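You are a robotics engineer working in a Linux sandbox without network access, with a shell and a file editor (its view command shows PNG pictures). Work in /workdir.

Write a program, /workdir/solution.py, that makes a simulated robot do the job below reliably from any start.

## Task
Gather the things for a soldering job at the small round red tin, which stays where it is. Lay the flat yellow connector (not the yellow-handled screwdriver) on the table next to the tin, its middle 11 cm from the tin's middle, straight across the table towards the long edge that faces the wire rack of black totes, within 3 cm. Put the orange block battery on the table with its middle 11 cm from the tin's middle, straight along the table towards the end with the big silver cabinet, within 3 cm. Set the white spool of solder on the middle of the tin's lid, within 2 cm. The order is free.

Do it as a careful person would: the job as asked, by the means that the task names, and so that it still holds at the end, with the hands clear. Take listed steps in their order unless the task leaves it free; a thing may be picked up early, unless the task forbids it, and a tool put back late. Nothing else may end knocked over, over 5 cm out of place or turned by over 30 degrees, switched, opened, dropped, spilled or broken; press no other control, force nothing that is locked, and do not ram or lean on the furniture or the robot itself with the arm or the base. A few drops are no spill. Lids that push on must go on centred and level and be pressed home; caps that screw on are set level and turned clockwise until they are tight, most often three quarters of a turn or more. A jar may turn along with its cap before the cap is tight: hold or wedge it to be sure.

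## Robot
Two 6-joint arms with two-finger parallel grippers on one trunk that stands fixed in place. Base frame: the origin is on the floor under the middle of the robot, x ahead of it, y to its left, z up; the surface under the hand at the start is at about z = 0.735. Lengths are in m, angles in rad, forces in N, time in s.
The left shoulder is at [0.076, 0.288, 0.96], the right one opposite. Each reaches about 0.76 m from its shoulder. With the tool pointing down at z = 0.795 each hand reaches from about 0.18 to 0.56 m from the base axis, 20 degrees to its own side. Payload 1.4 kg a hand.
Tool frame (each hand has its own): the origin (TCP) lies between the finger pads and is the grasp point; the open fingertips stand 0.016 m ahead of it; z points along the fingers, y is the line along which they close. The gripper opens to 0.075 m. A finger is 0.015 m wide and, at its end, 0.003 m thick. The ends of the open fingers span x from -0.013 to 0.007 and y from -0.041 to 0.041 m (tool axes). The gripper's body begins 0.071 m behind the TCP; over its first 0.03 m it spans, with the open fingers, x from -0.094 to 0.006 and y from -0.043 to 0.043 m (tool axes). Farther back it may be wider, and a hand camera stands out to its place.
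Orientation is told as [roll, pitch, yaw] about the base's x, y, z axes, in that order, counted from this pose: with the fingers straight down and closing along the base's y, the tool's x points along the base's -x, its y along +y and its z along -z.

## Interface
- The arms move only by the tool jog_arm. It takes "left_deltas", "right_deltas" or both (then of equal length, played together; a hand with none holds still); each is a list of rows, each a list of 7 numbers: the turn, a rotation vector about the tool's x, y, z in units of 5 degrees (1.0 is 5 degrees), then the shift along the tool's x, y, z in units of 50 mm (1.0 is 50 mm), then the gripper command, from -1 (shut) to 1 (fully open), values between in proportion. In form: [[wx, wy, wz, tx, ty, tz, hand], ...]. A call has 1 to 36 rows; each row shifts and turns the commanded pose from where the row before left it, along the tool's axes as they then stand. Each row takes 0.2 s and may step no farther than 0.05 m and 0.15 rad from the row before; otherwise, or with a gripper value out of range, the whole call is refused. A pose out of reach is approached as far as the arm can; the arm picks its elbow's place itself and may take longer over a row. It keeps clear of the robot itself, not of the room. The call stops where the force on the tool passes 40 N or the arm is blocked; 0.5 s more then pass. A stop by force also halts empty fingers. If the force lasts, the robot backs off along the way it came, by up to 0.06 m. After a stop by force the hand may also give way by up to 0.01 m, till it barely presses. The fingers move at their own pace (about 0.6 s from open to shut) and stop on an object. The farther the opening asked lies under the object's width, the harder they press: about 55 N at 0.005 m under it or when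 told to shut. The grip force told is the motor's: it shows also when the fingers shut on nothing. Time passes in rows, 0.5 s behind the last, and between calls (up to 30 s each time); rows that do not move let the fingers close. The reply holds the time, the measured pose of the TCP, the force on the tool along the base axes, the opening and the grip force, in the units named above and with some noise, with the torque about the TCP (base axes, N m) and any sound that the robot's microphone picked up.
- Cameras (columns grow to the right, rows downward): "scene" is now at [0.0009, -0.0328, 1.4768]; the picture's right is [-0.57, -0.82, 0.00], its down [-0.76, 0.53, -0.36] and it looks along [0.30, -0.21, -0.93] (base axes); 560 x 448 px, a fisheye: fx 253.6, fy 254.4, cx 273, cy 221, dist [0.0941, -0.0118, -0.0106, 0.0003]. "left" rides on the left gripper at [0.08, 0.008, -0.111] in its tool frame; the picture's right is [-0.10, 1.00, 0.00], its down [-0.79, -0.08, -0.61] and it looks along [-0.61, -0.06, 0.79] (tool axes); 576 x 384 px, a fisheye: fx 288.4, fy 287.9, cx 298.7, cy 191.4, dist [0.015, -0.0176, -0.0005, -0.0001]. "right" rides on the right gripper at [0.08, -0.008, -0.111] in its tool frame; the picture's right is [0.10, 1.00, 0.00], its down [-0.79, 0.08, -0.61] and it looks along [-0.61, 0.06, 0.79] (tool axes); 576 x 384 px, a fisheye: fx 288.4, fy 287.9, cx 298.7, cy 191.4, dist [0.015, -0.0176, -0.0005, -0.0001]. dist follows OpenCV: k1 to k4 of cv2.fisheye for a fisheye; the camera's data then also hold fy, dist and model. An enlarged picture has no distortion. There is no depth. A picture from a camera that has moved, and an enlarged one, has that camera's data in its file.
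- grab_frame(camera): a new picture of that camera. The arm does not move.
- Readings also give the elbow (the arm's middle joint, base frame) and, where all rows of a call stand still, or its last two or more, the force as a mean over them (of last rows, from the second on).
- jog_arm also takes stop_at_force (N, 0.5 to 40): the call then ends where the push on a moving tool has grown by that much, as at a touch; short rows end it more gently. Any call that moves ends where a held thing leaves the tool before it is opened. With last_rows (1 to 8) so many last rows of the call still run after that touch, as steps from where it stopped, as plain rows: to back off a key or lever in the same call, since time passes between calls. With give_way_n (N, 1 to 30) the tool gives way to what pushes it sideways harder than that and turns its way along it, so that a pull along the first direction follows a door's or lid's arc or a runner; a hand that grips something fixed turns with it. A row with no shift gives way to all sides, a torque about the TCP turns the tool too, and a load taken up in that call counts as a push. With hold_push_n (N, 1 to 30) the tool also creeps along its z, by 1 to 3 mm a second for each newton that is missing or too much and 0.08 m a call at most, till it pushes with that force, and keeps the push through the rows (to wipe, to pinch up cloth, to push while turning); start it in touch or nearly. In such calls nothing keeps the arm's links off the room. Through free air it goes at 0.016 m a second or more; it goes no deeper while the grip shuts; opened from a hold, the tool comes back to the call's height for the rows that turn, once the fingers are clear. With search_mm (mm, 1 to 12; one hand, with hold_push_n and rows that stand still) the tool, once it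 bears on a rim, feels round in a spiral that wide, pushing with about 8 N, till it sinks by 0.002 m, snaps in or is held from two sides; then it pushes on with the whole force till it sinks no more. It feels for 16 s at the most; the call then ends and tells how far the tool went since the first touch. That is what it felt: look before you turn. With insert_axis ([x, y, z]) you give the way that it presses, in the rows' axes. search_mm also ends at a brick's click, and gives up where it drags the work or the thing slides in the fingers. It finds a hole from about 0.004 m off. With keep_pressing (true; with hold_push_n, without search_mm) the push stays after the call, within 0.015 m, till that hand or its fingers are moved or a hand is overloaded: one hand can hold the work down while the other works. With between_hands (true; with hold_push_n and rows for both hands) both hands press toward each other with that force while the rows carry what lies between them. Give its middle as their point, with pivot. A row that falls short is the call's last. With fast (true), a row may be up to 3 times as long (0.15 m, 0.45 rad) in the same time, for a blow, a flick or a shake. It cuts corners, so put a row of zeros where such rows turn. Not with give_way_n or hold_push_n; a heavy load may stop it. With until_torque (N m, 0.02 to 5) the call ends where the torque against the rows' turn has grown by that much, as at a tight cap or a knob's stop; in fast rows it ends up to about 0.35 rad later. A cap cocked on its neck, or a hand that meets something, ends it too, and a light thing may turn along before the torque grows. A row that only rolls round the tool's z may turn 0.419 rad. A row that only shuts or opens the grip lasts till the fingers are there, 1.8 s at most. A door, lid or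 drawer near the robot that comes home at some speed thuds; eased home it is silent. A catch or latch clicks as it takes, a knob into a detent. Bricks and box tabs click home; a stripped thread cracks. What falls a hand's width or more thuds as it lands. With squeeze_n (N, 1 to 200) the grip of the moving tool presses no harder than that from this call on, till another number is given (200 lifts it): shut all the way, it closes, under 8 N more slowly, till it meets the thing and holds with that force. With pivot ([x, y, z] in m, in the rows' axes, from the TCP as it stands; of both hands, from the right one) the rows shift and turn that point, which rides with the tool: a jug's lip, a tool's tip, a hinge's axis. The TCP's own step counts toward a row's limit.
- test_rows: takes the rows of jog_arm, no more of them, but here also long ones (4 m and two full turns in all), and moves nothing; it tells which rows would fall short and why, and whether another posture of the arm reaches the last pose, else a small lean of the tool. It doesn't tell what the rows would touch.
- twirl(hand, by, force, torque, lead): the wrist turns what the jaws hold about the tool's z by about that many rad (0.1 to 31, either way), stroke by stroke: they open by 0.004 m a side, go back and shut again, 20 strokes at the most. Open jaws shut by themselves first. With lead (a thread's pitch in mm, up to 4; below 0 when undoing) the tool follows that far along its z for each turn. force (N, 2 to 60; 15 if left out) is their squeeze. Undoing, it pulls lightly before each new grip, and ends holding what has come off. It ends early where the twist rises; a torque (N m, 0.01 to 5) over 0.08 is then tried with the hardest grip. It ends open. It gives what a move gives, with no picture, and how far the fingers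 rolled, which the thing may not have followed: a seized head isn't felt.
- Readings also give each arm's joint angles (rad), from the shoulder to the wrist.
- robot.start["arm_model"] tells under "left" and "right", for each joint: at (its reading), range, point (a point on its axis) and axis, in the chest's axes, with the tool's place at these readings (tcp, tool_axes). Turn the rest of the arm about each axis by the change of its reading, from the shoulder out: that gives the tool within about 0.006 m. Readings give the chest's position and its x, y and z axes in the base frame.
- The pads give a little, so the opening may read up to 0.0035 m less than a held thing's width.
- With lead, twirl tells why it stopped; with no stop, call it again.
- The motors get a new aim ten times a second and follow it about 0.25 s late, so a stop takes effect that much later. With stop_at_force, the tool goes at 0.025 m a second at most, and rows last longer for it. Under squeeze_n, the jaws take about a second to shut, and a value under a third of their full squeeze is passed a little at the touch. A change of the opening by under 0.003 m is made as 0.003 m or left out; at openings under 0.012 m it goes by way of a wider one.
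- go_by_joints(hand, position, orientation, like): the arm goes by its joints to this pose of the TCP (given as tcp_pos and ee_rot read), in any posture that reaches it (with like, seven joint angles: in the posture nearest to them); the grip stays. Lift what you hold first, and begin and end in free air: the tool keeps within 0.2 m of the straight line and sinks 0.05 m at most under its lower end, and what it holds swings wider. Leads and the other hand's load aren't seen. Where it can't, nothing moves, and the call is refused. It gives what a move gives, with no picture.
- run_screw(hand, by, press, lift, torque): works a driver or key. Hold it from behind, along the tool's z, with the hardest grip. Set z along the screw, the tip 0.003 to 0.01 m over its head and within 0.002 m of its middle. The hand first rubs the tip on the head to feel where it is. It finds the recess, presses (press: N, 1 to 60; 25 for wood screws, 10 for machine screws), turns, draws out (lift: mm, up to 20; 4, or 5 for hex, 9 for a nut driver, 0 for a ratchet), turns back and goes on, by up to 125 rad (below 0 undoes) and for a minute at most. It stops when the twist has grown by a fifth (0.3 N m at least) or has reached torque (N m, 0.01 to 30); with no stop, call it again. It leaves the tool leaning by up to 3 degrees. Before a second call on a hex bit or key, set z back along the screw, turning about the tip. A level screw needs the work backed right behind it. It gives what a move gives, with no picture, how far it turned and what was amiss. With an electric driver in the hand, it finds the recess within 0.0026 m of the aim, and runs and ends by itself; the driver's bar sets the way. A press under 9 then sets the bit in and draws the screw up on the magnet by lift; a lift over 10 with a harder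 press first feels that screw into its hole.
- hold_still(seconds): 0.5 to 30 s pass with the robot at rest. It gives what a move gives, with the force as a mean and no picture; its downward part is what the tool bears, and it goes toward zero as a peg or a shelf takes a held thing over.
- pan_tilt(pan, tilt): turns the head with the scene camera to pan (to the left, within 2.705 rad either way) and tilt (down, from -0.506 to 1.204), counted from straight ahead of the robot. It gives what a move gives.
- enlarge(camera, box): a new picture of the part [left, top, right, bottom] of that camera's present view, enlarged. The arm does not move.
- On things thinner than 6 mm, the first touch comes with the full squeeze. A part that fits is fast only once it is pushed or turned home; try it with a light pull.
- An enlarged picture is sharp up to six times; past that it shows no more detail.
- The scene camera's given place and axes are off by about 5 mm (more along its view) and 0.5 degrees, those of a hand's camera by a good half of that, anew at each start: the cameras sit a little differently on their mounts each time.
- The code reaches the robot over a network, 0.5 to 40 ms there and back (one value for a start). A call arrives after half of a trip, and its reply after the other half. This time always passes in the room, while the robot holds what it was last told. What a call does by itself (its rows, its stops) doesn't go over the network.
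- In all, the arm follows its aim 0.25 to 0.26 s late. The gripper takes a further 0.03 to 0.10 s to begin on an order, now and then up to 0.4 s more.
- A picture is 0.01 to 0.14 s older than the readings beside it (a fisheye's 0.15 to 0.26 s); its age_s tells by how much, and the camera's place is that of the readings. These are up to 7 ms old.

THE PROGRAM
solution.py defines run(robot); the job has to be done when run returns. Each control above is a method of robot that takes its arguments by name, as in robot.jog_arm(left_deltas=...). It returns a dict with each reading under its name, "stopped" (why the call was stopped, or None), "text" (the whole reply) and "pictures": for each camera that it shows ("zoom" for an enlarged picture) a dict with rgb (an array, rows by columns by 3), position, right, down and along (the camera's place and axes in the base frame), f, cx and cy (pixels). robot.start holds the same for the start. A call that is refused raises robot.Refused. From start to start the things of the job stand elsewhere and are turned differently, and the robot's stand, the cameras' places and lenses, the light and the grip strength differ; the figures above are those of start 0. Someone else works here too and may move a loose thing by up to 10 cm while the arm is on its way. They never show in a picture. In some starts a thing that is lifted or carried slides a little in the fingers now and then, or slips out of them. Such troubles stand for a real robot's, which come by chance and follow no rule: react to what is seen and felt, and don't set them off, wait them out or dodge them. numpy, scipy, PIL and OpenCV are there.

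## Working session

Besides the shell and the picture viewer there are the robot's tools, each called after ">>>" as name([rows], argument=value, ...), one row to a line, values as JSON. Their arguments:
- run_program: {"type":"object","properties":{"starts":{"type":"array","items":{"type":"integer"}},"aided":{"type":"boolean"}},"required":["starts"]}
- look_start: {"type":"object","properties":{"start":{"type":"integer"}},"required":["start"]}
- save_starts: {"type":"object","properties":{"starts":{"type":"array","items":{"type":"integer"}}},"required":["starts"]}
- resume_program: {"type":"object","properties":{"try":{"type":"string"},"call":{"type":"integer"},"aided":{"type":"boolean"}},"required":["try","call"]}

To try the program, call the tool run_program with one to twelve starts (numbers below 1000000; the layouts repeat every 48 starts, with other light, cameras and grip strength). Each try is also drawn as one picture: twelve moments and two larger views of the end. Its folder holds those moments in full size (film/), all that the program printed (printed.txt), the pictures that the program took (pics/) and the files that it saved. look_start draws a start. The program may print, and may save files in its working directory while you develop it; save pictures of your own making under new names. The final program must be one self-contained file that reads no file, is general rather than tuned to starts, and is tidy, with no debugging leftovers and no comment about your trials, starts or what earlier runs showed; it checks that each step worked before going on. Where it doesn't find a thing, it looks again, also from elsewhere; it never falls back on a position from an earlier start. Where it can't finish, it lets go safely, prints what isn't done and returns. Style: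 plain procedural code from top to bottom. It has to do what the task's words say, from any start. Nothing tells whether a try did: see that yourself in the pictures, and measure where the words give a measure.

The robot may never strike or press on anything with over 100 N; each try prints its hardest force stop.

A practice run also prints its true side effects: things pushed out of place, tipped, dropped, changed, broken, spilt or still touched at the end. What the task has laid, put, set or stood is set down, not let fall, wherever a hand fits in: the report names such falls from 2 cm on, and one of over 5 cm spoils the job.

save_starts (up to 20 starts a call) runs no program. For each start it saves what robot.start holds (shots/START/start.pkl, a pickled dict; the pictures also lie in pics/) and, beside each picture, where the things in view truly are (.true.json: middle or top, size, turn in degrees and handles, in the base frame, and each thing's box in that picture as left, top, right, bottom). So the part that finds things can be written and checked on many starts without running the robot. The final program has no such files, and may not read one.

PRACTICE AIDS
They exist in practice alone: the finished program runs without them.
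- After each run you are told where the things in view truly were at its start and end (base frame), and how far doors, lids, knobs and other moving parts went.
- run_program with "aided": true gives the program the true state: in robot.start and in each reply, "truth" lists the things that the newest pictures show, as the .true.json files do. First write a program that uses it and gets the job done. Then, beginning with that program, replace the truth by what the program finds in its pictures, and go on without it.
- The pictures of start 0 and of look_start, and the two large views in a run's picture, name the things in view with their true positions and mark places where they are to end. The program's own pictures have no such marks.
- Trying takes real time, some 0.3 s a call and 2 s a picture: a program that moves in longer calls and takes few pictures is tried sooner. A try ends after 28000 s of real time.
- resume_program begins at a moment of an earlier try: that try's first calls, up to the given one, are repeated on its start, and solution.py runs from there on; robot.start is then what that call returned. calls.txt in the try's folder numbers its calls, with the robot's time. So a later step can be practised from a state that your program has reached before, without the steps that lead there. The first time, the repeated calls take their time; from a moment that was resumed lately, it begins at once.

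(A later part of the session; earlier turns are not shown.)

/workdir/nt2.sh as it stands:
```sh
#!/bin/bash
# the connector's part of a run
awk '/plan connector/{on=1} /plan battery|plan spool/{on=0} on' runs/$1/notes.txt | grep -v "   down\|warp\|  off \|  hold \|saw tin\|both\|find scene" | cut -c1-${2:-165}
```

>>> run_program(starts=[191,150,143,117])

```text
start 191: the program ran to its end; ended at 400 s after 256 calls; force stops 0; side effects: none; picture: runs/044_start191/film.png
truly, at the start (base frame, m): thermocouple connector middle [0.765, 0.118, 0.746], turned -104.0 degrees; work table top [0.59, -0.1, 0.735], turned -90.0 degrees; block battery middle [0.504, 0.082, 0.759], turned 8.0 degrees; solder spool middle [0.213, -0.099, 0.75], turned 116.0 degrees; flux tin lid middle [0.41, 0.0, 0.788], turned -90.0 degrees; flux tin middle [0.41, 0.0, 0.763], turned -90.0 degrees; motor connector middle [0.525, -0.214, 0.745], turned -90.0 degrees; rubber grommet middle [0.379, 0.375, 0.738], turned -90.0 degrees; splice connector middle [0.325, 0.42, 0.74], turned -70.0 degrees; data plug middle [0.526, 0.335, 0.739], turned -90.0 degrees; power adapter middle [0.606, 0.152, 0.749], turned 60.0 degrees; usb cable middle [0.461, 0.425, 0.737]; stepper motor middle [0.63, 0.045, 0.764], turned -80.0 degrees; usb plug middle [0.658, 0.21, 0.738], turned -80.0 degrees
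truly, at the end (base frame, m): thermocouple connector middle [0.523, -0.008, 0.746], turned -159.0 degrees; work table top [0.59, -0.1, 0.735], turned -90.0 degrees; block battery middle [0.409, -0.118, 0.759], turned 9.0 degrees; solder spool middle [0.41, 0.002, 0.81], turned 52.0 degrees; flux tin lid middle [0.41, 0.0, 0.788], turned -90.0 degrees
truly, parts that move: carton lid turns from 0 (shut) to 150 (open) degrees: -0 at the start, -0 to -0 on the way, -0 at the end
Setback: the spool is not where it was.
The connector, the battery and the spool are in place.

start 150: the program ran to its end; ended at 350 s after 228 calls; force stops 0; side effects: none; picture: runs/044_start150/film.png
truly, at the start (base frame, m): thermocouple connector middle [0.713, -0.055, 0.746], turned -104.0 degrees; work table top [0.59, -0.2, 0.735], turned -90.0 degrees; block battery middle [0.372, 0.074, 0.759], turned 117.0 degrees; solder spool middle [0.214, -0.178, 0.75], turned 102.0 degrees; flux tin lid middle [0.41, -0.1, 0.788], turned -90.0 degrees; flux tin middle [0.41, -0.1, 0.763], turned -90.0 degrees; motor connector middle [0.525, -0.314, 0.745], turned -90.0 degrees; rubber grommet middle [0.379, 0.275, 0.738], turned -90.0 degrees; splice connector middle [0.325, 0.32, 0.74], turned -70.0 degrees; data plug middle [0.526, 0.235, 0.739], turned -90.0 degrees; power adapter middle [0.606, 0.052, 0.749], turned 60.0 degrees; usb cable middle [0.461, 0.325, 0.737]; stepper motor middle [0.63, -0.055, 0.764], turned -80.0 degrees; screwdriver middle [0.639, -0.403, 0.747], turned -160.0 degrees; usb plug middle [0.658, 0.11, 0.738], turned -80.0 degrees; laptop lid middle [0.408, 0.467, 0.871], turned to 107.0 degrees (shut 0.0, open 135.0)
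truly, at the end (base frame, m): thermocouple connector middle [0.536, -0.104, 0.746], turned -31.0 degrees; work table top [0.59, -0.2, 0.735], turned -90.0 degrees; block battery middle [0.414, -0.21, 0.759], turned 121.0 degrees; solder spool middle [0.411, -0.099, 0.81], turned 94.0 degrees; flux tin lid middle [0.41, -0.1, 0.788], turned -90.0 degrees; blower rotor middle [0.225, 0.442, 1.144], turned to 0.0 degrees (shut 0.0, open 360.0)
truly, parts that move: laptop lid turns from 0 (shut) to 135 (open) degrees: 107 at the start, 107 to 107 on the way, 107 at the end; blower rotor turns from 0 (shut) to 360 (open) degrees: 0 at the start, 0 to 0 on the way, 0 at the end; carton lid turns from 0 (shut) to 150 (open) degrees: -0 at the start, -0 to -0 on the way, -0 at the end
The connector, the battery and the spool are in place.

start 143: the program ran to its end; ended at 397 s after 260 calls; force stops 0; side effects: none; picture: runs/044_start143/film.png
truly, at the start (base frame, m): thermocouple connector middle [0.765, 0.118, 0.746], turned -104.0 degrees; work table top [0.59, -0.1, 0.735], turned -90.0 degrees; block battery middle [0.504, 0.082, 0.759], turned 8.0 degrees; solder spool middle [0.213, -0.099, 0.75], turned 116.0 degrees; flux tin lid middle [0.41, 0.0, 0.788], turned -90.0 degrees; flux tin middle [0.41, 0.0, 0.763], turned -90.0 degrees; motor connector middle [0.525, -0.214, 0.745], turned -90.0 degrees; rubber grommet middle [0.379, 0.375, 0.738], turned -90.0 degrees; splice connector middle [0.325, 0.42, 0.74], turned -70.0 degrees; data plug middle [0.526, 0.335, 0.739], turned -90.0 degrees; power adapter middle [0.606, 0.152, 0.749], turned 60.0 degrees; usb cable middle [0.461, 0.425, 0.737]; blower rotor middle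 [0.225, 0.542, 1.144], turned to 0.0 degrees (shut 0.0, open 360.0); stepper motor middle [0.63, 0.045, 0.764], turned -80.0 degrees
truly, at the end (base frame, m): thermocouple connector middle [0.519, -0.019, 0.746], turned -163.0 degrees; work table top [0.59, -0.1, 0.735], turned -90.0 degrees; block battery middle [0.42, -0.111, 0.759], turned 13.0 degrees; solder spool middle [0.409, -0.001, 0.81], turned 103.0 degrees; flux tin lid middle [0.41, 0.0, 0.788], turned -90.0 degrees
truly, parts that move: blower rotor turns from 0 (shut) to 360 (open) degrees: 0 at the start, 0 to 0 on the way, 0 at the end; carton lid turns from 0 (shut) to 150 (open) degrees: -0 at the start, -0 to -0 on the way, -0 at the end
Setback: stopped in row 6 (left hand): the held thing left the tool; the commanded pose is now the measured one.
The connector, the battery and the spool are in place.

start 117: the program ran to its end; ended at 339 s after 220 calls; force stops 0; side effects: none; picture: runs/044_start117/film.png
truly, at the start (base frame, m): work table top [0.59, -0.15, 0.735], turned -90.0 degrees; block battery middle [0.468, 0.024, 0.759], turned -160.0 degrees; solder spool middle [0.355, -0.245, 0.75], turned -107.0 degrees; flux tin lid middle [0.41, -0.05, 0.788], turned -90.0 degrees; flux tin middle [0.41, -0.05, 0.763], turned -90.0 degrees; motor connector middle [0.525, -0.264, 0.745], turned -90.0 degrees; rubber grommet middle [0.379, 0.325, 0.738], turned -90.0 degrees; splice connector middle [0.325, 0.37, 0.74], turned -70.0 degrees; power adapter middle [0.606, 0.102, 0.749], turned 60.0 degrees; data plug middle [0.526, 0.285, 0.739], turned -90.0 degrees; stepper motor middle [0.63, -0.005, 0.764], turned -80.0 degrees; screwdriver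 middle [0.639, -0.353, 0.747], turned -160.0 degrees; usb cable middle [0.461, 0.375, 0.737]
truly, at the end (base frame, m): thermocouple connector middle [0.518, -0.045, 0.746], turned -152.0 degrees; work table top [0.59, -0.15, 0.735], turned -90.0 degrees; block battery middle [0.41, -0.159, 0.759], turned -162.0 degrees; solder spool middle [0.412, -0.049, 0.81], turned -110.0 degrees; flux tin lid middle [0.41, -0.05, 0.788], turned -90.0 degrees
truly, parts that move: blower rotor turns from 0 (shut) to 360 (open) degrees: 0 at the start, 0 to 0 on the way, 0 at the end; carton lid turns from 0 (shut) to 150 (open) degrees: -0 at the start, -0 to -0 on the way, -0 at the end
The connector, the battery and the spool are in place.
```

```bash
cd /workdir && for r in 191 150 143 117; do echo == $r; ./nt2.sh 044_start$r 150 | grep -v "   ease\|placing\|saw conn" | awk '!/^\[[345][0-9]\] /'; done
```

```text
== 191
[104] plan connector left cost 11.7 (place 1.0) [747.  148.1 756.4] head -38 tilt 56 bank 14 pad [-12.4   5.5   9.7] open 65 gaps [20.9 42.9  4.1] spa
[107]   error [-4.5  8.3 10.2] [ 2.  -3.4  0.6]
[107] plan connector left cost 20.6 (place 1.1) [740.2 151.3 757. ] head -36 tilt 57 bank 14 pad [-20.7   9.2  10.6] open 72 gaps [19.  37.5  0.6] spa
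[111]   error [-7.5 12.7 11.6] [ 2.3 -3.5  0.7]
[111] plan connector left cost 23.0 (place 1.1) [739.1 149.8 760.5] head -31 tilt 58 bank 14 pad [-23.2   7.5  14.3] open 69 gaps [ 6.1 40.5  0. ] spa
[115]   error [-10.8  12.9  11.3] [ 2.1 -4.   0.7]
[117]   lowered [ 2.7 -0.3 -1.8] height 0.0 spare 0.9308732837396416 [ 7.2 -1.2  1.3]
[118]   grip 0.025 59.0
[121]   held at [768.8 132.9 770.4] yaw -33   0.55
[124]   error [-4.8 12.2  6.6] [ 1.5 -5.6  1.5]
[126]   held at [527.8  13.7 848.9] yaw -69   0.86
[145]   touch [ 2.   0.7 -6.7]
== 150
[111] plan connector right cost 7.2 (place 0.8) [702.7 -56.2 756.4] head 4 tilt 50 bank 14 pad [-4.6 -1.5  8.9] open 57 gaps [10.5 17.4 15.8] spare 9 
[114]   error [-2.6  4.5 17.2] [ 2.8 -3.8  0.7]
[114] plan connector right cost 11.8 (place 1.1) [693.5 -58.1 756.9] head 5 tilt 51 bank 14 pad [-13.9  -4.5   9.6] open 63 gaps [ 6.3 13.5 12.7] spar
[117]   error [-6.4  4.1 16. ] [ 2.9 -4.5  0.8]
[120]   error [-16.    2.5  21.2] [ 3.3 -4.   0.8]
[120] plan connector right cost 19.2 (place 1.3) [696.2 -57.6 759.7] head 5 tilt 56 bank 21 pad [-13.9  -4.5  13.1] open 63 gaps [ 6.2 14.   1.7] spar
[123]   unseen connector hidden
[128]   unseen connector hidden
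[131]   lowered [ 1.4  0.6 -4.2] height 3.8163916471489756e-14 spare 8.358763615629595 [ 0.3 -1.6  1.9]
[132]   grip 0.0257 55.7
[135]   held at [710.3 -61.7 753.9] yaw -13   0.4
[138]   unseen tin hidden
[140]   held at [528.2 -89.3 850.5] yaw 64   0.76
[151]   touch [ 2.5 -0.2 11.2]
== 143
[105] plan connector left cost 16.1 (place 0.9) [746.3 137.3 756.9] head -32 tilt 56 bank 14 pad [-23.2   7.5  10.2] open 69 gaps [ 7.9 41.7  4.6] spa
[108]   error [ 8.  -1.   6.5] [ 1.4 -3.1  0.3]
[108] plan connector left cost 16.8 (place 1.2) [751.4 136.  756.6] head -37 tilt 57 bank 14 pad [-16.6   7.4  10.1] open 69 gaps [16.3 39.2  0.2] spa
[111]   error [ 3.9 -0.4  8.6] [ 1.1 -3.1  0.3]
[111] plan connector left cost 18.6 (place 1.1) [745.5 137.1 756.6] head -31 tilt 57 bank 14 pad [-23.2   7.5  10.2] open 69 gaps [ 5.8 40.3  0.2] spa
[115]   error [2.5 1.2 8.5] [ 1.4 -3.5  0.4]
[117]   lowered [ 2.3 -0.8 -0.3] height -5.551115123125783e-14 spare 4.542666312580601 [-0.8  0.1  1.5]
[118]   grip 0.0256 58.8
[121]   held at [773.8 118.  753. ] yaw -30   0.65
[122] STOP left stopped in row 6 (left hand): the held thing left the tool; the commanded pose is now the measured one [-8.   1.9  0.9] [-228.  -106.4
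[123] SETBACK stopped in row 6 (left hand): the held thing left the tool; the commanded pose is now the measured one
[145] plan connector left cost 6.0 (place 0.5) [716.5 148.7 753.7] head -18 tilt 48 bank 0 pad [-20.2   4.3   6. ] open 63 gaps [15.4 35.6 21.8] spare
[148]   error [ 5.6 -0.7  2.9] [ 1.3 -3.8 -0.1]
[148] plan connector left cost 6.7 (place 0.6) [714.9 148.6 753.5] head -18 tilt 50 bank 0 pad [-20.2   4.3   6. ] open 63 gaps [13.7 33.3 17.9] spare
[151]   error [ 3.8 -0.3  5.9] [ 2.2 -3.2 -0.1]
[155]   error [ 2.3 -1.6  4.7] [ 1.7 -5.2 -0.1]
[157]   lowered [ 3.3 -0.6 -7.4] height 4.311313874628131 spare 2.6022061061561352 [-0.4  0.3  0.8]
[158]   grip 0.025 59.0
[161]   held at [734.4 146.  768.6] yaw -8   0.89
[164]   error [ 7.1 -4.8  1.4] [ 1.5 -5.4  0.8]
[166]   held at [532.7  -1.5 856. ] yaw -59   0.4
[184]   touch [ 1.5 -0.2 -3.4]
== 117
[105] plan connector left cost 13.6 (place 0.9) [729.7 102.1 756.9] head -26 tilt 52 bank 14 pad [-25.2   5.4   9.8] open 65 gaps [ 9.5 39.3 12.9] spa
[108]   error [ 1.8  1.9 -5.2] [1.2 2.1 0.5]
[108] plan connector left cost 10.1 (place 0.9) [734.7  99.8 756.6] head -27 tilt 53 bank 14 pad [-20.2   4.3   9.5] open 63 gaps [ 8.8 43.9 12.7] spa
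[112]   error [ 1.5  1.4 -9.4] [0.9 2.1 0.5]
[112] plan connector left cost 9.8 (place 0.9) [734.7  99.9 756.6] head -26 tilt 52 bank 14 pad [-20.2   4.3   9.5] open 63 gaps [ 8.9 44.  12.7] spar
[116]   error [ 1.2  2.2 -9.6] [0.5 2.  0.4]
[120]   lowered [ 2.7 -0.5  1.3] height -3.642919299551295e-14 spare 7.490424823260455 [-8.5  3.3  3.2]
[121]   grip 0.0252 53.8
[124]   held at [762.2  88.4 749.6] yaw -21   0.75
[127]   error [  7.3   3.1 -10.4] [1.9 2.1 0.1]
[129]   held at [524.8 -45.4 825.4] yaw -61   0.76
[150]   touch [ 0.5  0.9 -9.2]
```

```bash
cd /workdir; ls; wc -l src/*; cat src/a_head.py
```

```text
build.py
cal1.py
camerr.py
col.py
dev.py
e1.py
e2.py
ed.py
explib.py
farplan.py
grid.py
hv.py
kin.py
lg.py
nt.sh
nt2.sh
off.py
pics
raw.py
rep.py
res.py
runs
sg.py
shots
solution.py
src
src_before_far
st1.py
start0
sv.py
t1.py
t10.py
t11.py
t12.py
t13.py
t14.py
t15.py
t16.py
t17.py
t18.py
t19.py
t2.py
t20.py
t21.py
t22.py
t23.py
t24.py
t3.py
t30.py
t31.py
t32.py
t4.py
t40.py
t41.py
t42.py
t5.py
t6.py
t7.py
t8.py
t9.py
tab.py
vis0.py
x_data.py
x_drag.py
x_drag2.py
x_look.py
x_sing.py
x_survey.py
  275 src/a_head.py
  298 src/b_vision.py
  176 src/c_motion.py
  289 src/d_survey.py
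  222 src/e_plan.py
  363 src/f_job.py
  135 src/z_dev.py
 1758 total
"""Gather a connector, a battery and a spool of solder at the red tin.

The head camera finds the things, the table's edge, the rack and the height of
the clutter. Each thing is then moved by the grip that keeps the most room
round the hand; the hand's camera corrects the arm's readings on the way, and
the head camera checks the result. Lengths are in m and angles in rad.
"""
from contextlib import suppress
from itertools import product
from types import SimpleNamespace

import cv2
import numpy as np
from scipy import ndimage, signal
from scipy.spatial.transform import Rotation

TABLE = 0.735
BESIDE_TIN = 0.11
UP = np.array([0.0, 0.0, 1.0])
DEGREE = np.pi / 180


# ---------------------------------------------------------------- geometry

def turned(axis, angle):
    """Rotation matrices about a base axis, for one angle or an array of them."""
    angle = np.asarray(angle, float)
    vectors = angle.reshape(-1, 1) * np.eye(3)["xyz".index(axis)]
    return Rotation.from_rotvec(vectors).as_matrix().reshape(angle.shape + (3, 3))


def matrix(vector):
    return Rotation.from_rotvec(vector).as_matrix()


def vector(rotation):
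    return Rotation.from_matrix(rotation).as_rotvec()


def level(angle):
    """Level unit vectors at these bearings."""
    return np.stack([np.cos(angle), np.sin(angle), 0 * np.asarray(angle)], -1)


def bearing_of(way):
    return np.arctan2(way[..., 1], way[..., 0])


def length(way):
    return np.linalg.norm(way, axis=-1)


def apart(a, b):
    """Level distance between points."""
    return length((a - b)[..., :2])


def carried(pose, points):
    """Points given in the frame of a pose, or of several, in the base frame."""
    position, axes = pose
    return position[..., None, :] + points @ np.swapaxes(axes, -1, -2)


def corners(size):
    return np.array(list(product((-0.5, 0.5), repeat=3))) * np.asarray(size)


def ring(radius, height):
    return radius * level(np.arange(32) * np.pi / 16) + height * UP


def block(size, rounding, height=0.0):
    """Points on a box with rounded edges."""
    ways = np.array(list(product((0, 1), repeat=3))[1:], float)
    ways /= np.linalg.norm(ways, axis=1, keepdims=True)
    eighth = np.array(size) / 2 - rounding + rounding * ways
    return (corners(2)[:, None] * eighth).reshape(-1, 3) + height * UP


def picked(pose, index):
    return pose[0][index], pose[1][index]


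def box_distance(points, middle, axes, size):
    beyond = np.abs((points - middle) @ axes) - np.asarray(size) / 2
    return length(np.maximum(beyond, 0)) + np.minimum(beyond.max(-1), 0)


# -------------------------------------------------------------- the things

SIZE = {"spool": np.array([0.058, 0.058, 0.031]),
        "tin": np.array([0.054, 0.054, 0.059]),
        "battery": np.array([0.026, 0.017, 0.048]),
        "connector": np.array([0.074, 0.026, 0.022])}
ROUND = ("tin", "spool")

# Convex parts whose rims bound the colour of each thing in a picture.
PARTS = {"tin": [np.r_[ring(0.025, -0.0295), ring(0.025, 0.02)],
                 np.r_[ring(0.0267, 0.018), ring(0.0267, 0.0285), ring(0.026, 0.0295)]],
         "spool": [np.r_[ring(0.029, 0.0155), ring(0.029, 0.0135)],
                   np.r_[ring(0.029, -0.0155), ring(0.029, -0.0135)],
                   ring(0.009, 0.0155)],
         "battery": [block((0.0254, 0.0167, 0.0455), 0.0016, -0.00125),
                     block((0.0254, 0.0167, 0.002), 0.001, 0.0205)],
         "connector": [block(SIZE["connector"], 0.0045)]}

# The ways each thing can rest; the first is the proper one.
RESTS = {"tin": [np.eye(3)],
         "spool": [np.eye(3), turned("y", np.pi / 2)],
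         "battery": [np.eye(3), turned("y", np.pi / 2), turned("y", np.pi / 2) @ turned("z", np.pi / 2)],
         "connector": [np.eye(3)]}


def new_thing(kind, middle, axes):
    return SimpleNamespace(kind=kind, middle=np.array(middle, float), axes=axes)


def extent(thing, way):
    """The thing's size along a direction."""
    own = np.abs(np.einsum("...i,...ij->...j", way, thing.axes))
    if thing.kind in ROUND:
        return SIZE[thing.kind][0] * length(own[..., :2]) + SIZE[thing.kind][2] * own[..., 2]
    return own @ SIZE[thing.kind]


def upright(thing):
    return abs(thing.axes[2, 2]) > 0.9


def surface(thing):
    return np.concatenate(PARTS[thing.kind]) @ thing.axes.T + thing.middle


def thing_distance(points, thing):
    if thing.kind not in ROUND:
        return box_distance(points, thing.middle, thing.axes, SIZE[thing.kind])
    own = (points - thing.middle) @ thing.axes
    flat = np.stack([np.hypot(own[..., 0], own[..., 1]), 0 * own[..., 1], own[..., 2]], -1)
    return box_distance(flat, 0, np.eye(3), SIZE[thing.kind])


# ------------------------------------------------------------------ the arms

SIDE = {"left": 1.0, "right": -1.0}
SHOULDER = {hand: np.array([0.06, 0.3 * side, 0.96]) for hand, side in SIDE.items()}
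SHOULDER_OFFSET, UPPER_ARM, WRIST_LINK = 0.02, 0.264, 0.074
FOREARM, FOREARM_BEND = np.hypot(0.245, 0.06), np.arctan2(0.06, 0.245)
WRIST_TO_TCP = np.array([0.044, 0.0, 0.1663])
FINGERS_DOWN = np.diag([-1.0, 1.0, -1.0])
PARKED = np.array([0.0, -0.05, 0.0, 1.3, 0.0, np.pi / 2, 0.0])
INWARD = 0.4
LOWEST = np.array([-2.583, -1.536, -np.inf, 0.035, -1.536, 0.035, -2.059])
HIGHEST = np.array([3.019, 2.059, np.inf, 3.054, 1.536, 3.107, 2.059])
WIDEST = 0.075

# The plate that carries the arms, and the shoulders on it: middle and size.
PLATE = (np.array([0.04, 0.0, 0.878]), np.array([0.22, 0.82, 0.03]))
BODY = [PLATE] + [(place - 0.01 * UP, np.array([0.1, 0.1, 0.11])) for place in SHOULDER.values()]
CLEAR_OF_PLATE = 0.23


def joints_for(hand, position, axes):
    """Joint angles for TCP poses, and how much reach each leaves to spare."""
    side = SIDE[hand]
    across, along = axes[..., 0], axes[..., 2]
    wrist = position - axes @ WRIST_TO_TCP - SHOULDER[hand]
    bearing = bearing_of(wrist)
    outward = level(bearing)
    pitch = np.arctan2(-along[..., 2], (along * outward).sum(-1))
    swing = np.arcsin(np.clip((along * np.cross(UP, outward)).sum(-1), -1, 1))
    out = np.hypot(wrist[..., 0], wrist[..., 1]) - SHOULDER_OFFSET - WRIST_LINK * np.cos(pitch)
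    up = wrist[..., 2] + WRIST_LINK * np.sin(pitch)
    span = np.hypot(out, up)
    elbow = np.arccos(np.clip((span ** 2 - UPPER_ARM ** 2 - FOREARM ** 2) / (2 * UPPER_ARM * FOREARM), -1, 1))
    lean = np.arctan2(out, up) - np.arctan2(FOREARM * np.sin(elbow), UPPER_ARM + FOREARM * np.cos(elbow))
    unrolled = -np.sin(pitch)[..., None] * outward - np.cos(pitch)[..., None] * UP
    roll = np.arctan2((np.cross(unrolled, across) * along).sum(-1), (unrolled * across).sum(-1))
    wrist_pitch = pitch - lean - elbow - FOREARM_BEND + np.pi / 2
    joints = [-side * bearing, lean, 0 * lean, elbow + FOREARM_BEND, wrist_pitch, np.pi / 2 + side * swing, -side * roll]
    return np.stack(joints, -1), UPPER_ARM + FOREARM - span


def pose_for(hand, joints):
    """TCP poses for joint angles, and points along the arm from the shoulder to the wrist."""
    side = SIDE[hand]
    outward = level(-side * joints[..., 0])

    def dipped(angle):
        return np.cos(angle)[..., None] * outward - np.sin(angle)[..., None] * UP

    forearm_pitch = joints[..., 1] + joints[..., 3] - np.pi / 2
    pitch = forearm_pitch + joints[..., 4]
    shoulder = SHOULDER[hand] + SHOULDER_OFFSET * outward
    elbow = shoulder + UPPER_ARM * dipped(joints[..., 1] - np.pi / 2)
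    forearm_end = elbow + FOREARM * dipped(forearm_pitch - FOREARM_BEND)
    wrist = forearm_end + WRIST_LINK * dipped(pitch)
    swing, roll = side * (joints[..., 5:6] - np.pi / 2), -side * joints[..., 6:7]
    along = np.cos(swing) * dipped(pitch) + np.sin(swing) * np.cross(UP, outward)
    unrolled = dipped(pitch + np.pi / 2)
    across = np.cos(roll) * unrolled + np.sin(roll) * np.cross(along, unrolled)
    axes = np.stack([across, np.cross(along, across), along], -1)
    links = [shoulder + part * (elbow - shoulder) for part in (0.4, 0.7, 1.0)]
    links += [elbow + part * (forearm_end - elbow) for part in (0.25, 0.5, 0.75, 1.0)]
    links += [wrist, wrist - 0.05 * unrolled]
    return wrist + axes @ WRIST_TO_TCP, axes, np.stack(links, -2)


def tool_axes(heading, tilt, bank=0.0):
    """Fingers tilted from straight down toward a heading, their closing line banked."""
    return turned("z", heading) @ turned("x", bank) @ turned("y", -np.asarray(tilt)) @ FINGERS_DOWN


def within_reach(hand, position, axes, reserve=0.0):
    """The poses, drawn in toward the shoulder where the elbow would have to straighten."""
    for _ in range(4):
        joints, spare = joints_for(hand, position, axes)
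        position = position + np.minimum(spare - 0.002 - reserve, 0)[..., None] * level(-SIDE[hand] * joints[..., 0])
    return position, axes


def risen(hand, position, axes, rise):
    """The poses raised. Near the plate they also move ahead, and they keep the elbow from snapping through."""
    ahead = np.minimum(CLEAR_OF_PLATE - position[..., :1], rise - 0.025).clip(0)
    return within_reach(hand, position + rise * UP + ahead * level(0.0), axes, reserve=0.12 * np.squeeze(rise))


def in_range(joints):
    return np.clip(joints, LOWEST + 0.03, HIGHEST - 0.03)


def joint_path(hand, *stations):
    """TCP poses along straight lines between sets of joint angles, closer together where each line ends."""
    stations, legs = in_range(stations), []
    for start, end in zip(stations, stations[1:]):
        parts = np.sin(np.linspace(0, np.pi / 2, int(np.abs(end - start).max() / 0.045) + 2)[1:, None])
        legs.append(start + parts * (end - start))
    return pose_for(hand, np.concatenate(legs))[:2]


def straight_path(hand, start, end, pace):
    """TCP poses on the straight way to an end, spaced by the pace, and closer where a joint has far to turn."""
    twist = vector(start[1].T @ end[1])
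    parts = np.linspace(0, 1, 201)[:, None]
    way = start[0] + parts * (end[0] - start[0]), start[1] @ matrix(parts * twist)
    turning = np.abs(np.diff(joints_for(hand, *way)[0], axis=0)).max(1)
    effort = np.maximum(max(length(end[0] - start[0]), length(twist) / 3, 1e-6) / 200, turning / 5).cumsum()
    marks = np.linspace(0, effort[-1], int(effort[-1] / pace) + 2)[1:]
    return picked(way, 1 + np.searchsorted(effort, marks).clip(0, 199))


def finger_points(opening, side):
    """Points on one finger, in the tool frame."""
    # From the tip back: z, the x of the slanted edge, and the thickness.
    sections = np.array([(0.016, -0.005, 0.003), (0.004, -0.014, 0.006), (-0.01, -0.024, 0.01), (-0.025, -0.035, 0.015),
                         (-0.04, -0.047, 0.02), (-0.056, -0.062, 0.027), (-0.066, -0.09, 0.031)])
    sections = np.r_[sections, (sections[:4] + sections[1:5]) / 2]
    shut = np.array([[x, side * y, z] for z, back, thick in sections
                     for x in (0.005, back / 2, back) for y in (0.0, thick)])
    return shut + np.multiply.outer(opening, [0, side / 2, 0])[..., None, :]


def both_fingers(opening):
    return np.concatenate([finger_points(opening, side) for side in (1, -1)], -2)


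def hand_points(hand):
    """Points on the gripper's body and on its camera, in the tool frame."""
    lens = np.array([0.08, 0.008 * SIDE[hand], -0.111])
    look = turned("y", -0.657)
    cube = np.array(list(product((-0.012, 0, 0.012), (-0.013, 0, 0.013), (-0.027, -0.003)))) @ look.T + lens
    stalk = [[x, lens[1] * x / lens[0] + y, -0.114] for x in (0.015, 0.035, 0.055, 0.07) for y in (-0.005, 0.005)]
    rack = list(product([0.007], np.linspace(-0.04, 0.04, 9), [-0.058]))
    rail = list(product(np.linspace(-0.094, 0.006, 6), np.linspace(-0.045, 0.045, 5), [-0.071]))
    behind = list(product((-0.094, -0.044, 0.006), (-0.045, 0, 0.045), [-0.1]))
    return np.r_[cube, stalk, rack, rail, behind]
```

```bash
cd /workdir; cat src/f_job.py
```

```text
# ---------------------------------------------- looking with the hand's camera

GOOD_FIT = 0.45


def hand_close_up(cell, hand, thing, radius):
    """A close picture of where a thing should be, or None if that is out of the camera's view."""
    camera = hand_camera(cell, hand)
    return enlarged(cell, hand, camera, thing.middle, radius) if in_view(camera, thing.middle, 20) else None


def close_outlines(close, thing, within, hidden):
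    found = outlines(close, thing.kind, thing.middle, within, hidden)
    return found + (edge_outlines(close, thing, hidden) if thing.kind in ("spool", "battery") else [])


def hand_fit(sights, pivot, doubt, start):
    """The hand's shift and turn and the loose thing's slide that explain these (outline, thing) pairs."""
    def corrected(values):
        turn = matrix(values[3:6])
        return [(SimpleNamespace(**{**vars(outline), "rim": outline.rim @ turn.T,
                                    "camera": moved_camera(outline.camera, values[:3], turn, pivot)}),
                 thing if thing.kind == "tin" else shifted(thing, values[6:])) for outline, thing in sights]

    spread = np.array([0.011] * 3 + [3.3 * DEGREE] * 3 + [0.005, 0.005, 8 * DEGREE]) * doubt
    values = best_fit(lambda trial: [rim_gaps(outline.camera["position"], outline.rim, thing)
                                     for outline, thing in corrected(trial)], spread, start)
    draw_fit(corrected(values))  #dev
    score = min(match(*sight, strictness=2 * doubt ** 2) for sight in corrected(values))
    return SimpleNamespace(sights=sights, values=values, score=score - (length(values / spread) / 5) ** 4)


def best_sight(found, thing, pivot, doubt):
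    """The best fit of a thing to one of these outlines, or None. From afar a battery's turn can be mistaken."""
    turns = [0, np.pi / 2] if thing.kind == "battery" and upright(thing) and doubt == 1 else [0]
    fits = []
    for outline, turn in product(found, turns):
        guess = shifted(thing, [0, 0, turn])
        offset = guess.middle - outline.camera["position"]
        for shift in np.zeros(3), offset - length(offset) * likeliest_ray(outline, guess):
            fits.append(hand_fit([(outline, guess)], pivot, doubt, np.r_[shift, np.zeros(6)]))
    say('  saw', thing.kind, *[(round(float(f.score), 2), f.sights[0][0].shows, f.values * UNITS) for f in sorted(fits, key=lambda f: -f.score)[:1]], level=1)  #dev
    return max(fits, key=lambda fit: fit.score, default=None)


def sight_of(cell, hand, thing, doubt):
    """Look at a thing with the hand's camera. Gives a fit or None, and whether the thing should have shown."""
    close = hand_close_up(cell, hand, thing, 0.07)
    if close is None:
        return None, False
    pivot, camera, best = true_pose(cell, hand)[0], close, None
    for _ in range(2):
        hidden = behind_arms(cell, close) | behind_others(cell, camera, thing.kind, thing.middle)
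        keep_sight(close, thing, hidden, 0.03, true_pose(cell, hand))  #dev
        fit = best_sight(close_outlines(close, thing, 0.045, hidden), thing, pivot, doubt)
        if fit and fit.score > (best.score if best else GOOD_FIT):
            best = fit
        if not fit or not 0.1 < fit.score < 0.85:
            break
        # What stands in front of the thing shifts along with it.
        camera = moved_camera(close, fit.values[:3], matrix(fit.values[3:6]), pivot)
    return best, share(hidden, silhouette(camera, shape_of(thing))) < 0.4


def correct_hand(cell, hand, kinds, doubt, settling=0.5):
    """Correct the hand's error, and a loose thing's place, by what its camera sees.

    Tells whether the first of the things is as expected: seen or, on a later look, hidden.
    """
    cell.readings = cell.robot.hold_still(seconds=settling)
    best, in_sight = sight_of(cell, hand, cell.things[kinds[0]], doubt)
    if not best:
        say('  unseen', kinds[0], 'in sight' if in_sight else 'hidden', level=1)  #dev
        return doubt < 1 and not in_sight
    other = sight_of(cell, hand, cell.things[kinds[1]], doubt)[0] if kinds[1:] else None
    if other:
        start = np.r_[other.values[:6], best.values[6:] + np.r_[(other.values - best.values)[:2], 0]]
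        both = hand_fit(best.sights + other.sights, true_pose(cell, hand)[0], doubt, start)
        say('  both', round(both.score, 2), both.values * UNITS, level=1)  #dev
        if both.score < 0.2 and min(best.score, other.score) > 0.8:
            return False
        best = both if both.score > GOOD_FIT else best
    thing, (shift, turn) = best.sights[0][1], cell.error[hand]
    cell.error[hand] = shift + best.values[:3], matrix(best.values[3:6]) @ turn
    cell.things[thing.kind] = thing if thing.kind == "tin" else shifted(thing, best.values[6:])
    say('  error', cell.error[hand][0] * 1000, vector(cell.error[hand][1]) / DEGREE, level=1)  #dev
    return True


def measured_hold(cell, hand, hold):
    """The hold as the hand's camera shows it; a thing may have turned or slid in the fingers."""
    cell.readings = cell.robot.hold_still(seconds=0.5)
    pose = true_pose(cell, hand)
    close = hand_close_up(cell, hand, held_thing(hold, pose), 0.06)
    if close is None:
        return hold

    def slid(values):
        turn = matrix(values[3:])
        return new_thing(hold.kind, PAD + values[:3] + turn @ (hold.middle - PAD), turn @ hold.axes)

    # The fingers tend to square a thing up, and it may swing about the line between them.
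    squared = np.r_[0, 0, 0, np.cross(closing_line(hold), [0, 1, 0])]
    guesses = [np.zeros(6), squared] + [np.r_[0, 0, 0, 0, swing * DEGREE, 0] for swing in (-15, 15)]
    spread = np.array([0.006, 0.003, 0.006, 6 * DEGREE, 8 * DEGREE, 6 * DEGREE])
    best, best_score = hold, GOOD_FIT - 0.05
    keep_sight(close, held_thing(hold, pose), behind_arms(cell, close), 0.02, pose)  #dev
    for outline, guess in product(close_outlines(close, held_thing(hold, pose), 0.035, behind_arms(cell, close)), guesses):
        values = guess + best_fit(lambda trial: [rim_gaps(close["position"], outline.rim,
                                                          held_thing(slid(guess + trial), pose))], spread)
        score = match(outline, held_thing(slid(values), pose), 1.0) - 0.08 * min(length(values / spread), 3)
        draw_fit([(outline, held_thing(slid(values), pose))])  #dev
        say('  hold', round(score, 2), values * UNITS[:6], level=1)  #dev
        if score > best_score:
            best, best_score = slid(values), score
    say('  held at', describe(cell, held_thing(best, pose)), true_height(held_thing(best, pose)), round(best_score, 2), level=1)  #dev
    return best


# ------------------------------------------------------------ moving a thing

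def holding(cell, hand):
    return cell.opening[hand] == 0 and grip_width(cell, hand) > 0.008


def check_grip(cell, hand, kind):
    if not holding(cell, hand):
        raise Setback(f"the {kind} is not in the fingers")


def grip_pose(cell, plan):
    return pose_on(cell.things[plan.hold.kind], plan.hold)


def look_at(cell, plan, doubt):
    kind = plan.hold.kind
    if not any(correct_hand(cell, plan.hand, [kind, "tin"], doubt, settling) for settling in (0.5, 3.0)):
        raise Setback(f"the {kind} is not where it was")


def renew(cell, plan):
    """Plan the grip anew with what the hand's camera has shown."""
    renewed = best_plan(cell, cell.things[plan.hold.kind], plan.spot, [plan.hand], true_pose(cell, plan.hand)[1])
    if renewed is None:
        raise Setback(f"there is no room to grip the {plan.hold.kind}")
    plan.grip, plan.hold, plan.opening = renewed.grip, renewed.hold, renewed.opening


def hover(cell, plan):
    """Bring the open fingers over a thing, looking on the way.

    The hand's error changes as the arm stretches, so a grip that proves to be too far out is planned anew.
    """
    hand = plan.hand

    def far():
        return backed(cell, hand, grip_pose(cell, plan), FAR_LOOK)

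    def near():
        return raised(cell, hand, grip_pose(cell, plan), NEAR_LOOK)

    travel(cell, hand, way_in(cell, hand, far()))
    look_at(cell, plan, 1)
    renew(cell, plan)
    if miss_of(cell, hand, far()) > 0.03:
        travel(cell, hand, [joints_at(cell, hand, far())], 0.02)
        look_at(cell, plan, 0.7)
    ease(cell, hand, near(), 0.005)
    look_at(cell, plan, 0.7)
    if spare_reach(cell, hand, grip_pose(cell, plan)) < STRETCHED:
        retreat = far()
        renew(cell, plan)
        if miss_of(cell, hand, near()) > 0.03:
            travel(cell, hand, [joints_at(cell, hand, pose) for pose in (retreat, far(), near())], 0.02)
            look_at(cell, plan, 0.7)
    set_opening(cell, hand, plan.opening)
    ease(cell, hand, raised(cell, hand, grip_pose(cell, plan), LAST_LOOK), 0.004)
    look_at(cell, plan, 0.4)


def lower_round(cell, plan):
    """Lower the open fingers round a thing. A stretched arm swings, so its hand is rested lightly on the table."""
    hand, pose = plan.hand, grip_pose(cell, plan)
    height = min(heights_of(hand, pose, plan.opening))
    ease(cell, hand, raised(cell, hand, pose, 0.012), 0.004)
    if spare_reach(cell, hand, pose) > 1.5 * STRETCHED or height > 0.01:
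        ease(cell, hand, pose, 0.003)
    else:
        position, axes = cell.command[hand]
        jog(cell, hand, [within_reach(hand, position - (0.02 + height) * UP, axes)], 0.003, settling=3)
    say('  lowered', (true_pose(cell, hand)[0] - pose[0]) * 1000, 'height', height * 1000, 'spare', spare_reach(cell, hand, pose) * 1000, cell.readings[hand + "_force"], level=1)  #dev


def pick_up(cell, plan):
    hand, kind = plan.hand, plan.hold.kind
    plan.grip = true_pose(cell, hand)
    plan.hold = pinched(hold_of(cell.things[kind], plan.grip))
    set_opening(cell, hand, 0)
    say('  grip', grip_width(cell, hand), cell.readings[hand + '_grasp_force'], level=1)  #dev
    check_grip(cell, hand, kind)
    lift(cell, hand, 0.04)
    check_grip(cell, hand, kind)


def carry(cell, hand, hold, end):
    """Carry the held thing till it is over its place at this TCP pose."""
    over, cost = best_carry(cell, hand, hold, true_pose(cell, hand), end)
    if not np.isfinite(cost):
        raise Setback(f"there is no way to carry the {hold.kind}")
    travel(cell, hand, [joints_at(cell, hand, pose) for pose in over], 0.02)
    check_grip(cell, hand, hold.kind)


def deliver(cell, plan):
    """Carry the held thing to its spot and lower it till it rests there."""
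    hand, kind = plan.hand, plan.hold.kind

    def placing():
        plan.hold = measured_hold(cell, hand, plan.hold)
        end, cost = best_placing(cell, hand, plan.hold, plan.spot, plan.opening, true_pose(cell, hand))
        say('  placing', round(cost, 2), tell_pose(end), level=1)  #dev
        if not np.isfinite(cost):
            raise Setback(f"there is no room to set the {kind} down")
        return end

    end = placing()
    carry(cell, hand, plan.hold, end)
    cell.things[kind] = held_thing(plan.hold, true_pose(cell, hand))
    correct_hand(cell, hand, ["tin"], 0.7)
    end = placing()
    ease(cell, hand, raised(cell, hand, end, 0.04), 0.005)
    ease(cell, hand, raised(cell, hand, end, 0.018), 0.003)
    touched = sink(cell, hand, 0.06)
    check_grip(cell, hand, kind)
    say('  touch', (true_pose(cell, hand)[0] - end[0]) * 1000, level=1)  #dev
    if not touched:
        raise Setback(f"the {kind} found nothing to rest on")


def put_back(cell, plan):
    """Lower the held thing where it came from or, if the way there is blocked, where it is."""
    with suppress(Setback):
        carry(cell, plan.hand, plan.hold, plan.grip)
        ease(cell, plan.hand, raised(cell, plan.hand, plan.grip, 0.03), 0.005)
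    with suppress(Setback):
        if holding(cell, plan.hand):
            sink(cell, plan.hand, 0.25)


def withdraw(cell, plan):
    """Let go, and take the hand up and away."""
    hand = plan.hand
    with suppress(Setback):
        if holding(cell, hand):
            cell.things[plan.hold.kind] = held_thing(plan.hold, true_pose(cell, hand))
            set_opening(cell, hand, plan.opening)
        lift(cell, hand, 0.08)
    cell.opening[hand] = WIDEST
    park(cell, hand)


def move_thing(cell, plan):
    """Try to move a thing as planned. Either way, the hand ends empty and parked."""
    try:
        hover(cell, plan)
        lower_round(cell, plan)
        pick_up(cell, plan)
        deliver(cell, plan)
    except Setback as setback:
        print(f"Setback: {setback}.")
        say('SETBACK', setback)  #dev
        cell.failed.append(plan)
        if holding(cell, plan.hand):
            put_back(cell, plan)
    withdraw(cell, plan)


# ------------------------------------------------------------------- the job

TOLERANCE = {"connector": 0.03, "battery": 0.03, "spool": 0.02}
MARGIN = 0.008
MOST_MOVES = 16


def spot_for(cell, kind):
    """The point that a thing is to rest on. Seen from the table, the cabinet is to the right of the rack."""
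    under_tin = np.r_[cell.things["tin"].middle[:2], TABLE]
    return under_tin + {"connector": BESIDE_TIN * cell.toward_rack,
                        "battery": BESIDE_TIN * np.cross(cell.toward_rack, UP),
                        "spool": SIZE["tin"][2] * UP}[kind]


def in_place(cell, kind, margin):
    if kind not in cell.things or "tin" not in cell.things:
        return False
    thing = cell.things[kind]
    foot = thing.middle - extent(thing, UP) / 2 * UP
    say('  off', kind, (foot - spot_for(cell, kind)) * 1000, level=1)  #dev
    return length(foot - spot_for(cell, kind)) < TOLERANCE[kind] - margin


def next_plan(cell, kinds):
    """The easiest move. If no thing can go straight to its spot, one goes part of the way.

    The spool could be knocked off the tin, so it goes last unless it is in the way or the others keep failing.
    """
    others = [kind for kind in kinds if kind != "spool" and sum(plan.hold.kind == kind for plan in cell.failed) < 4]
    crowded = [place for kind in others for place in (cell.things[kind].middle, spot_for(cell, kind))]
    in_the_way = "spool" in kinds and any(apart(cell.things["spool"].middle, place) < 0.09 for place in crowded)
    for part, group in product((1.0, 0.5, 0.3, 0.7), (kinds if in_the_way else others, kinds)):
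        plans = []
        for kind in group:
            thing, spot = cell.things[kind], spot_for(cell, kind)
            if part < 1:
                spot = np.r_[(thing.middle + part * (spot - thing.middle))[:2], TABLE]
            plan = best_plan(cell, thing, spot, SIDE)
            if plan and plan.cost < 2:
                return plan
            plans += [plan] if plan else []
        if plans:
            return min(plans, key=lambda plan: plan.cost)
    return None


def get_bearings(cell):
    """Clear the head's view, and find the tin and which way the table lies."""
    for hand in sorted(SIDE, key=lambda hand: abs(cell.command[hand][0][1])):
        swing_in(cell, hand)
        park(cell, hand)
    if survey(cell, ["tin"]):
        raise Setback("the tin was not found")
    ahead = bearing_of(cell.things["tin"].middle)
    cell.home_pan = ahead - np.copysign(STEREO_PAN / 2, ahead)
    cell.toward_rack = find_rack(cell)


def gather(cell):
    """Look, and move one thing, till the look shows all of them well within their tolerance."""
    for moves in range(MOST_MOVES + 1):
        if "tin" in survey(cell, SIZE):
            raise Setback("the tin was not found")
        kinds = [kind for kind in TOLERANCE if kind in cell.things and not in_place(cell, kind, MARGIN)]
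        if not kinds or moves == MOST_MOVES:
            return
        map_clutter(cell)
        plan = next_plan(cell, kinds)
        if plan is None:
            raise Setback(f"there is no safe way to move the {' or the '.join(kinds)}")
        move_thing(cell, plan)


def run(robot):
    cell = new_cell(robot)
    try:
        get_bearings(cell)
        gather(cell)
    except (Setback, robot.Refused) as setback:
        print(f"Stopped: {setback}.")
        say('STOPPED', setback)  #dev
    undone = [kind for kind in TOLERANCE if cell.toward_rack is None or not in_place(cell, kind, 0)]
    print(f"Not done: {', '.join(undone)}." if undone else "The connector, the battery and the spool are in place.")
```

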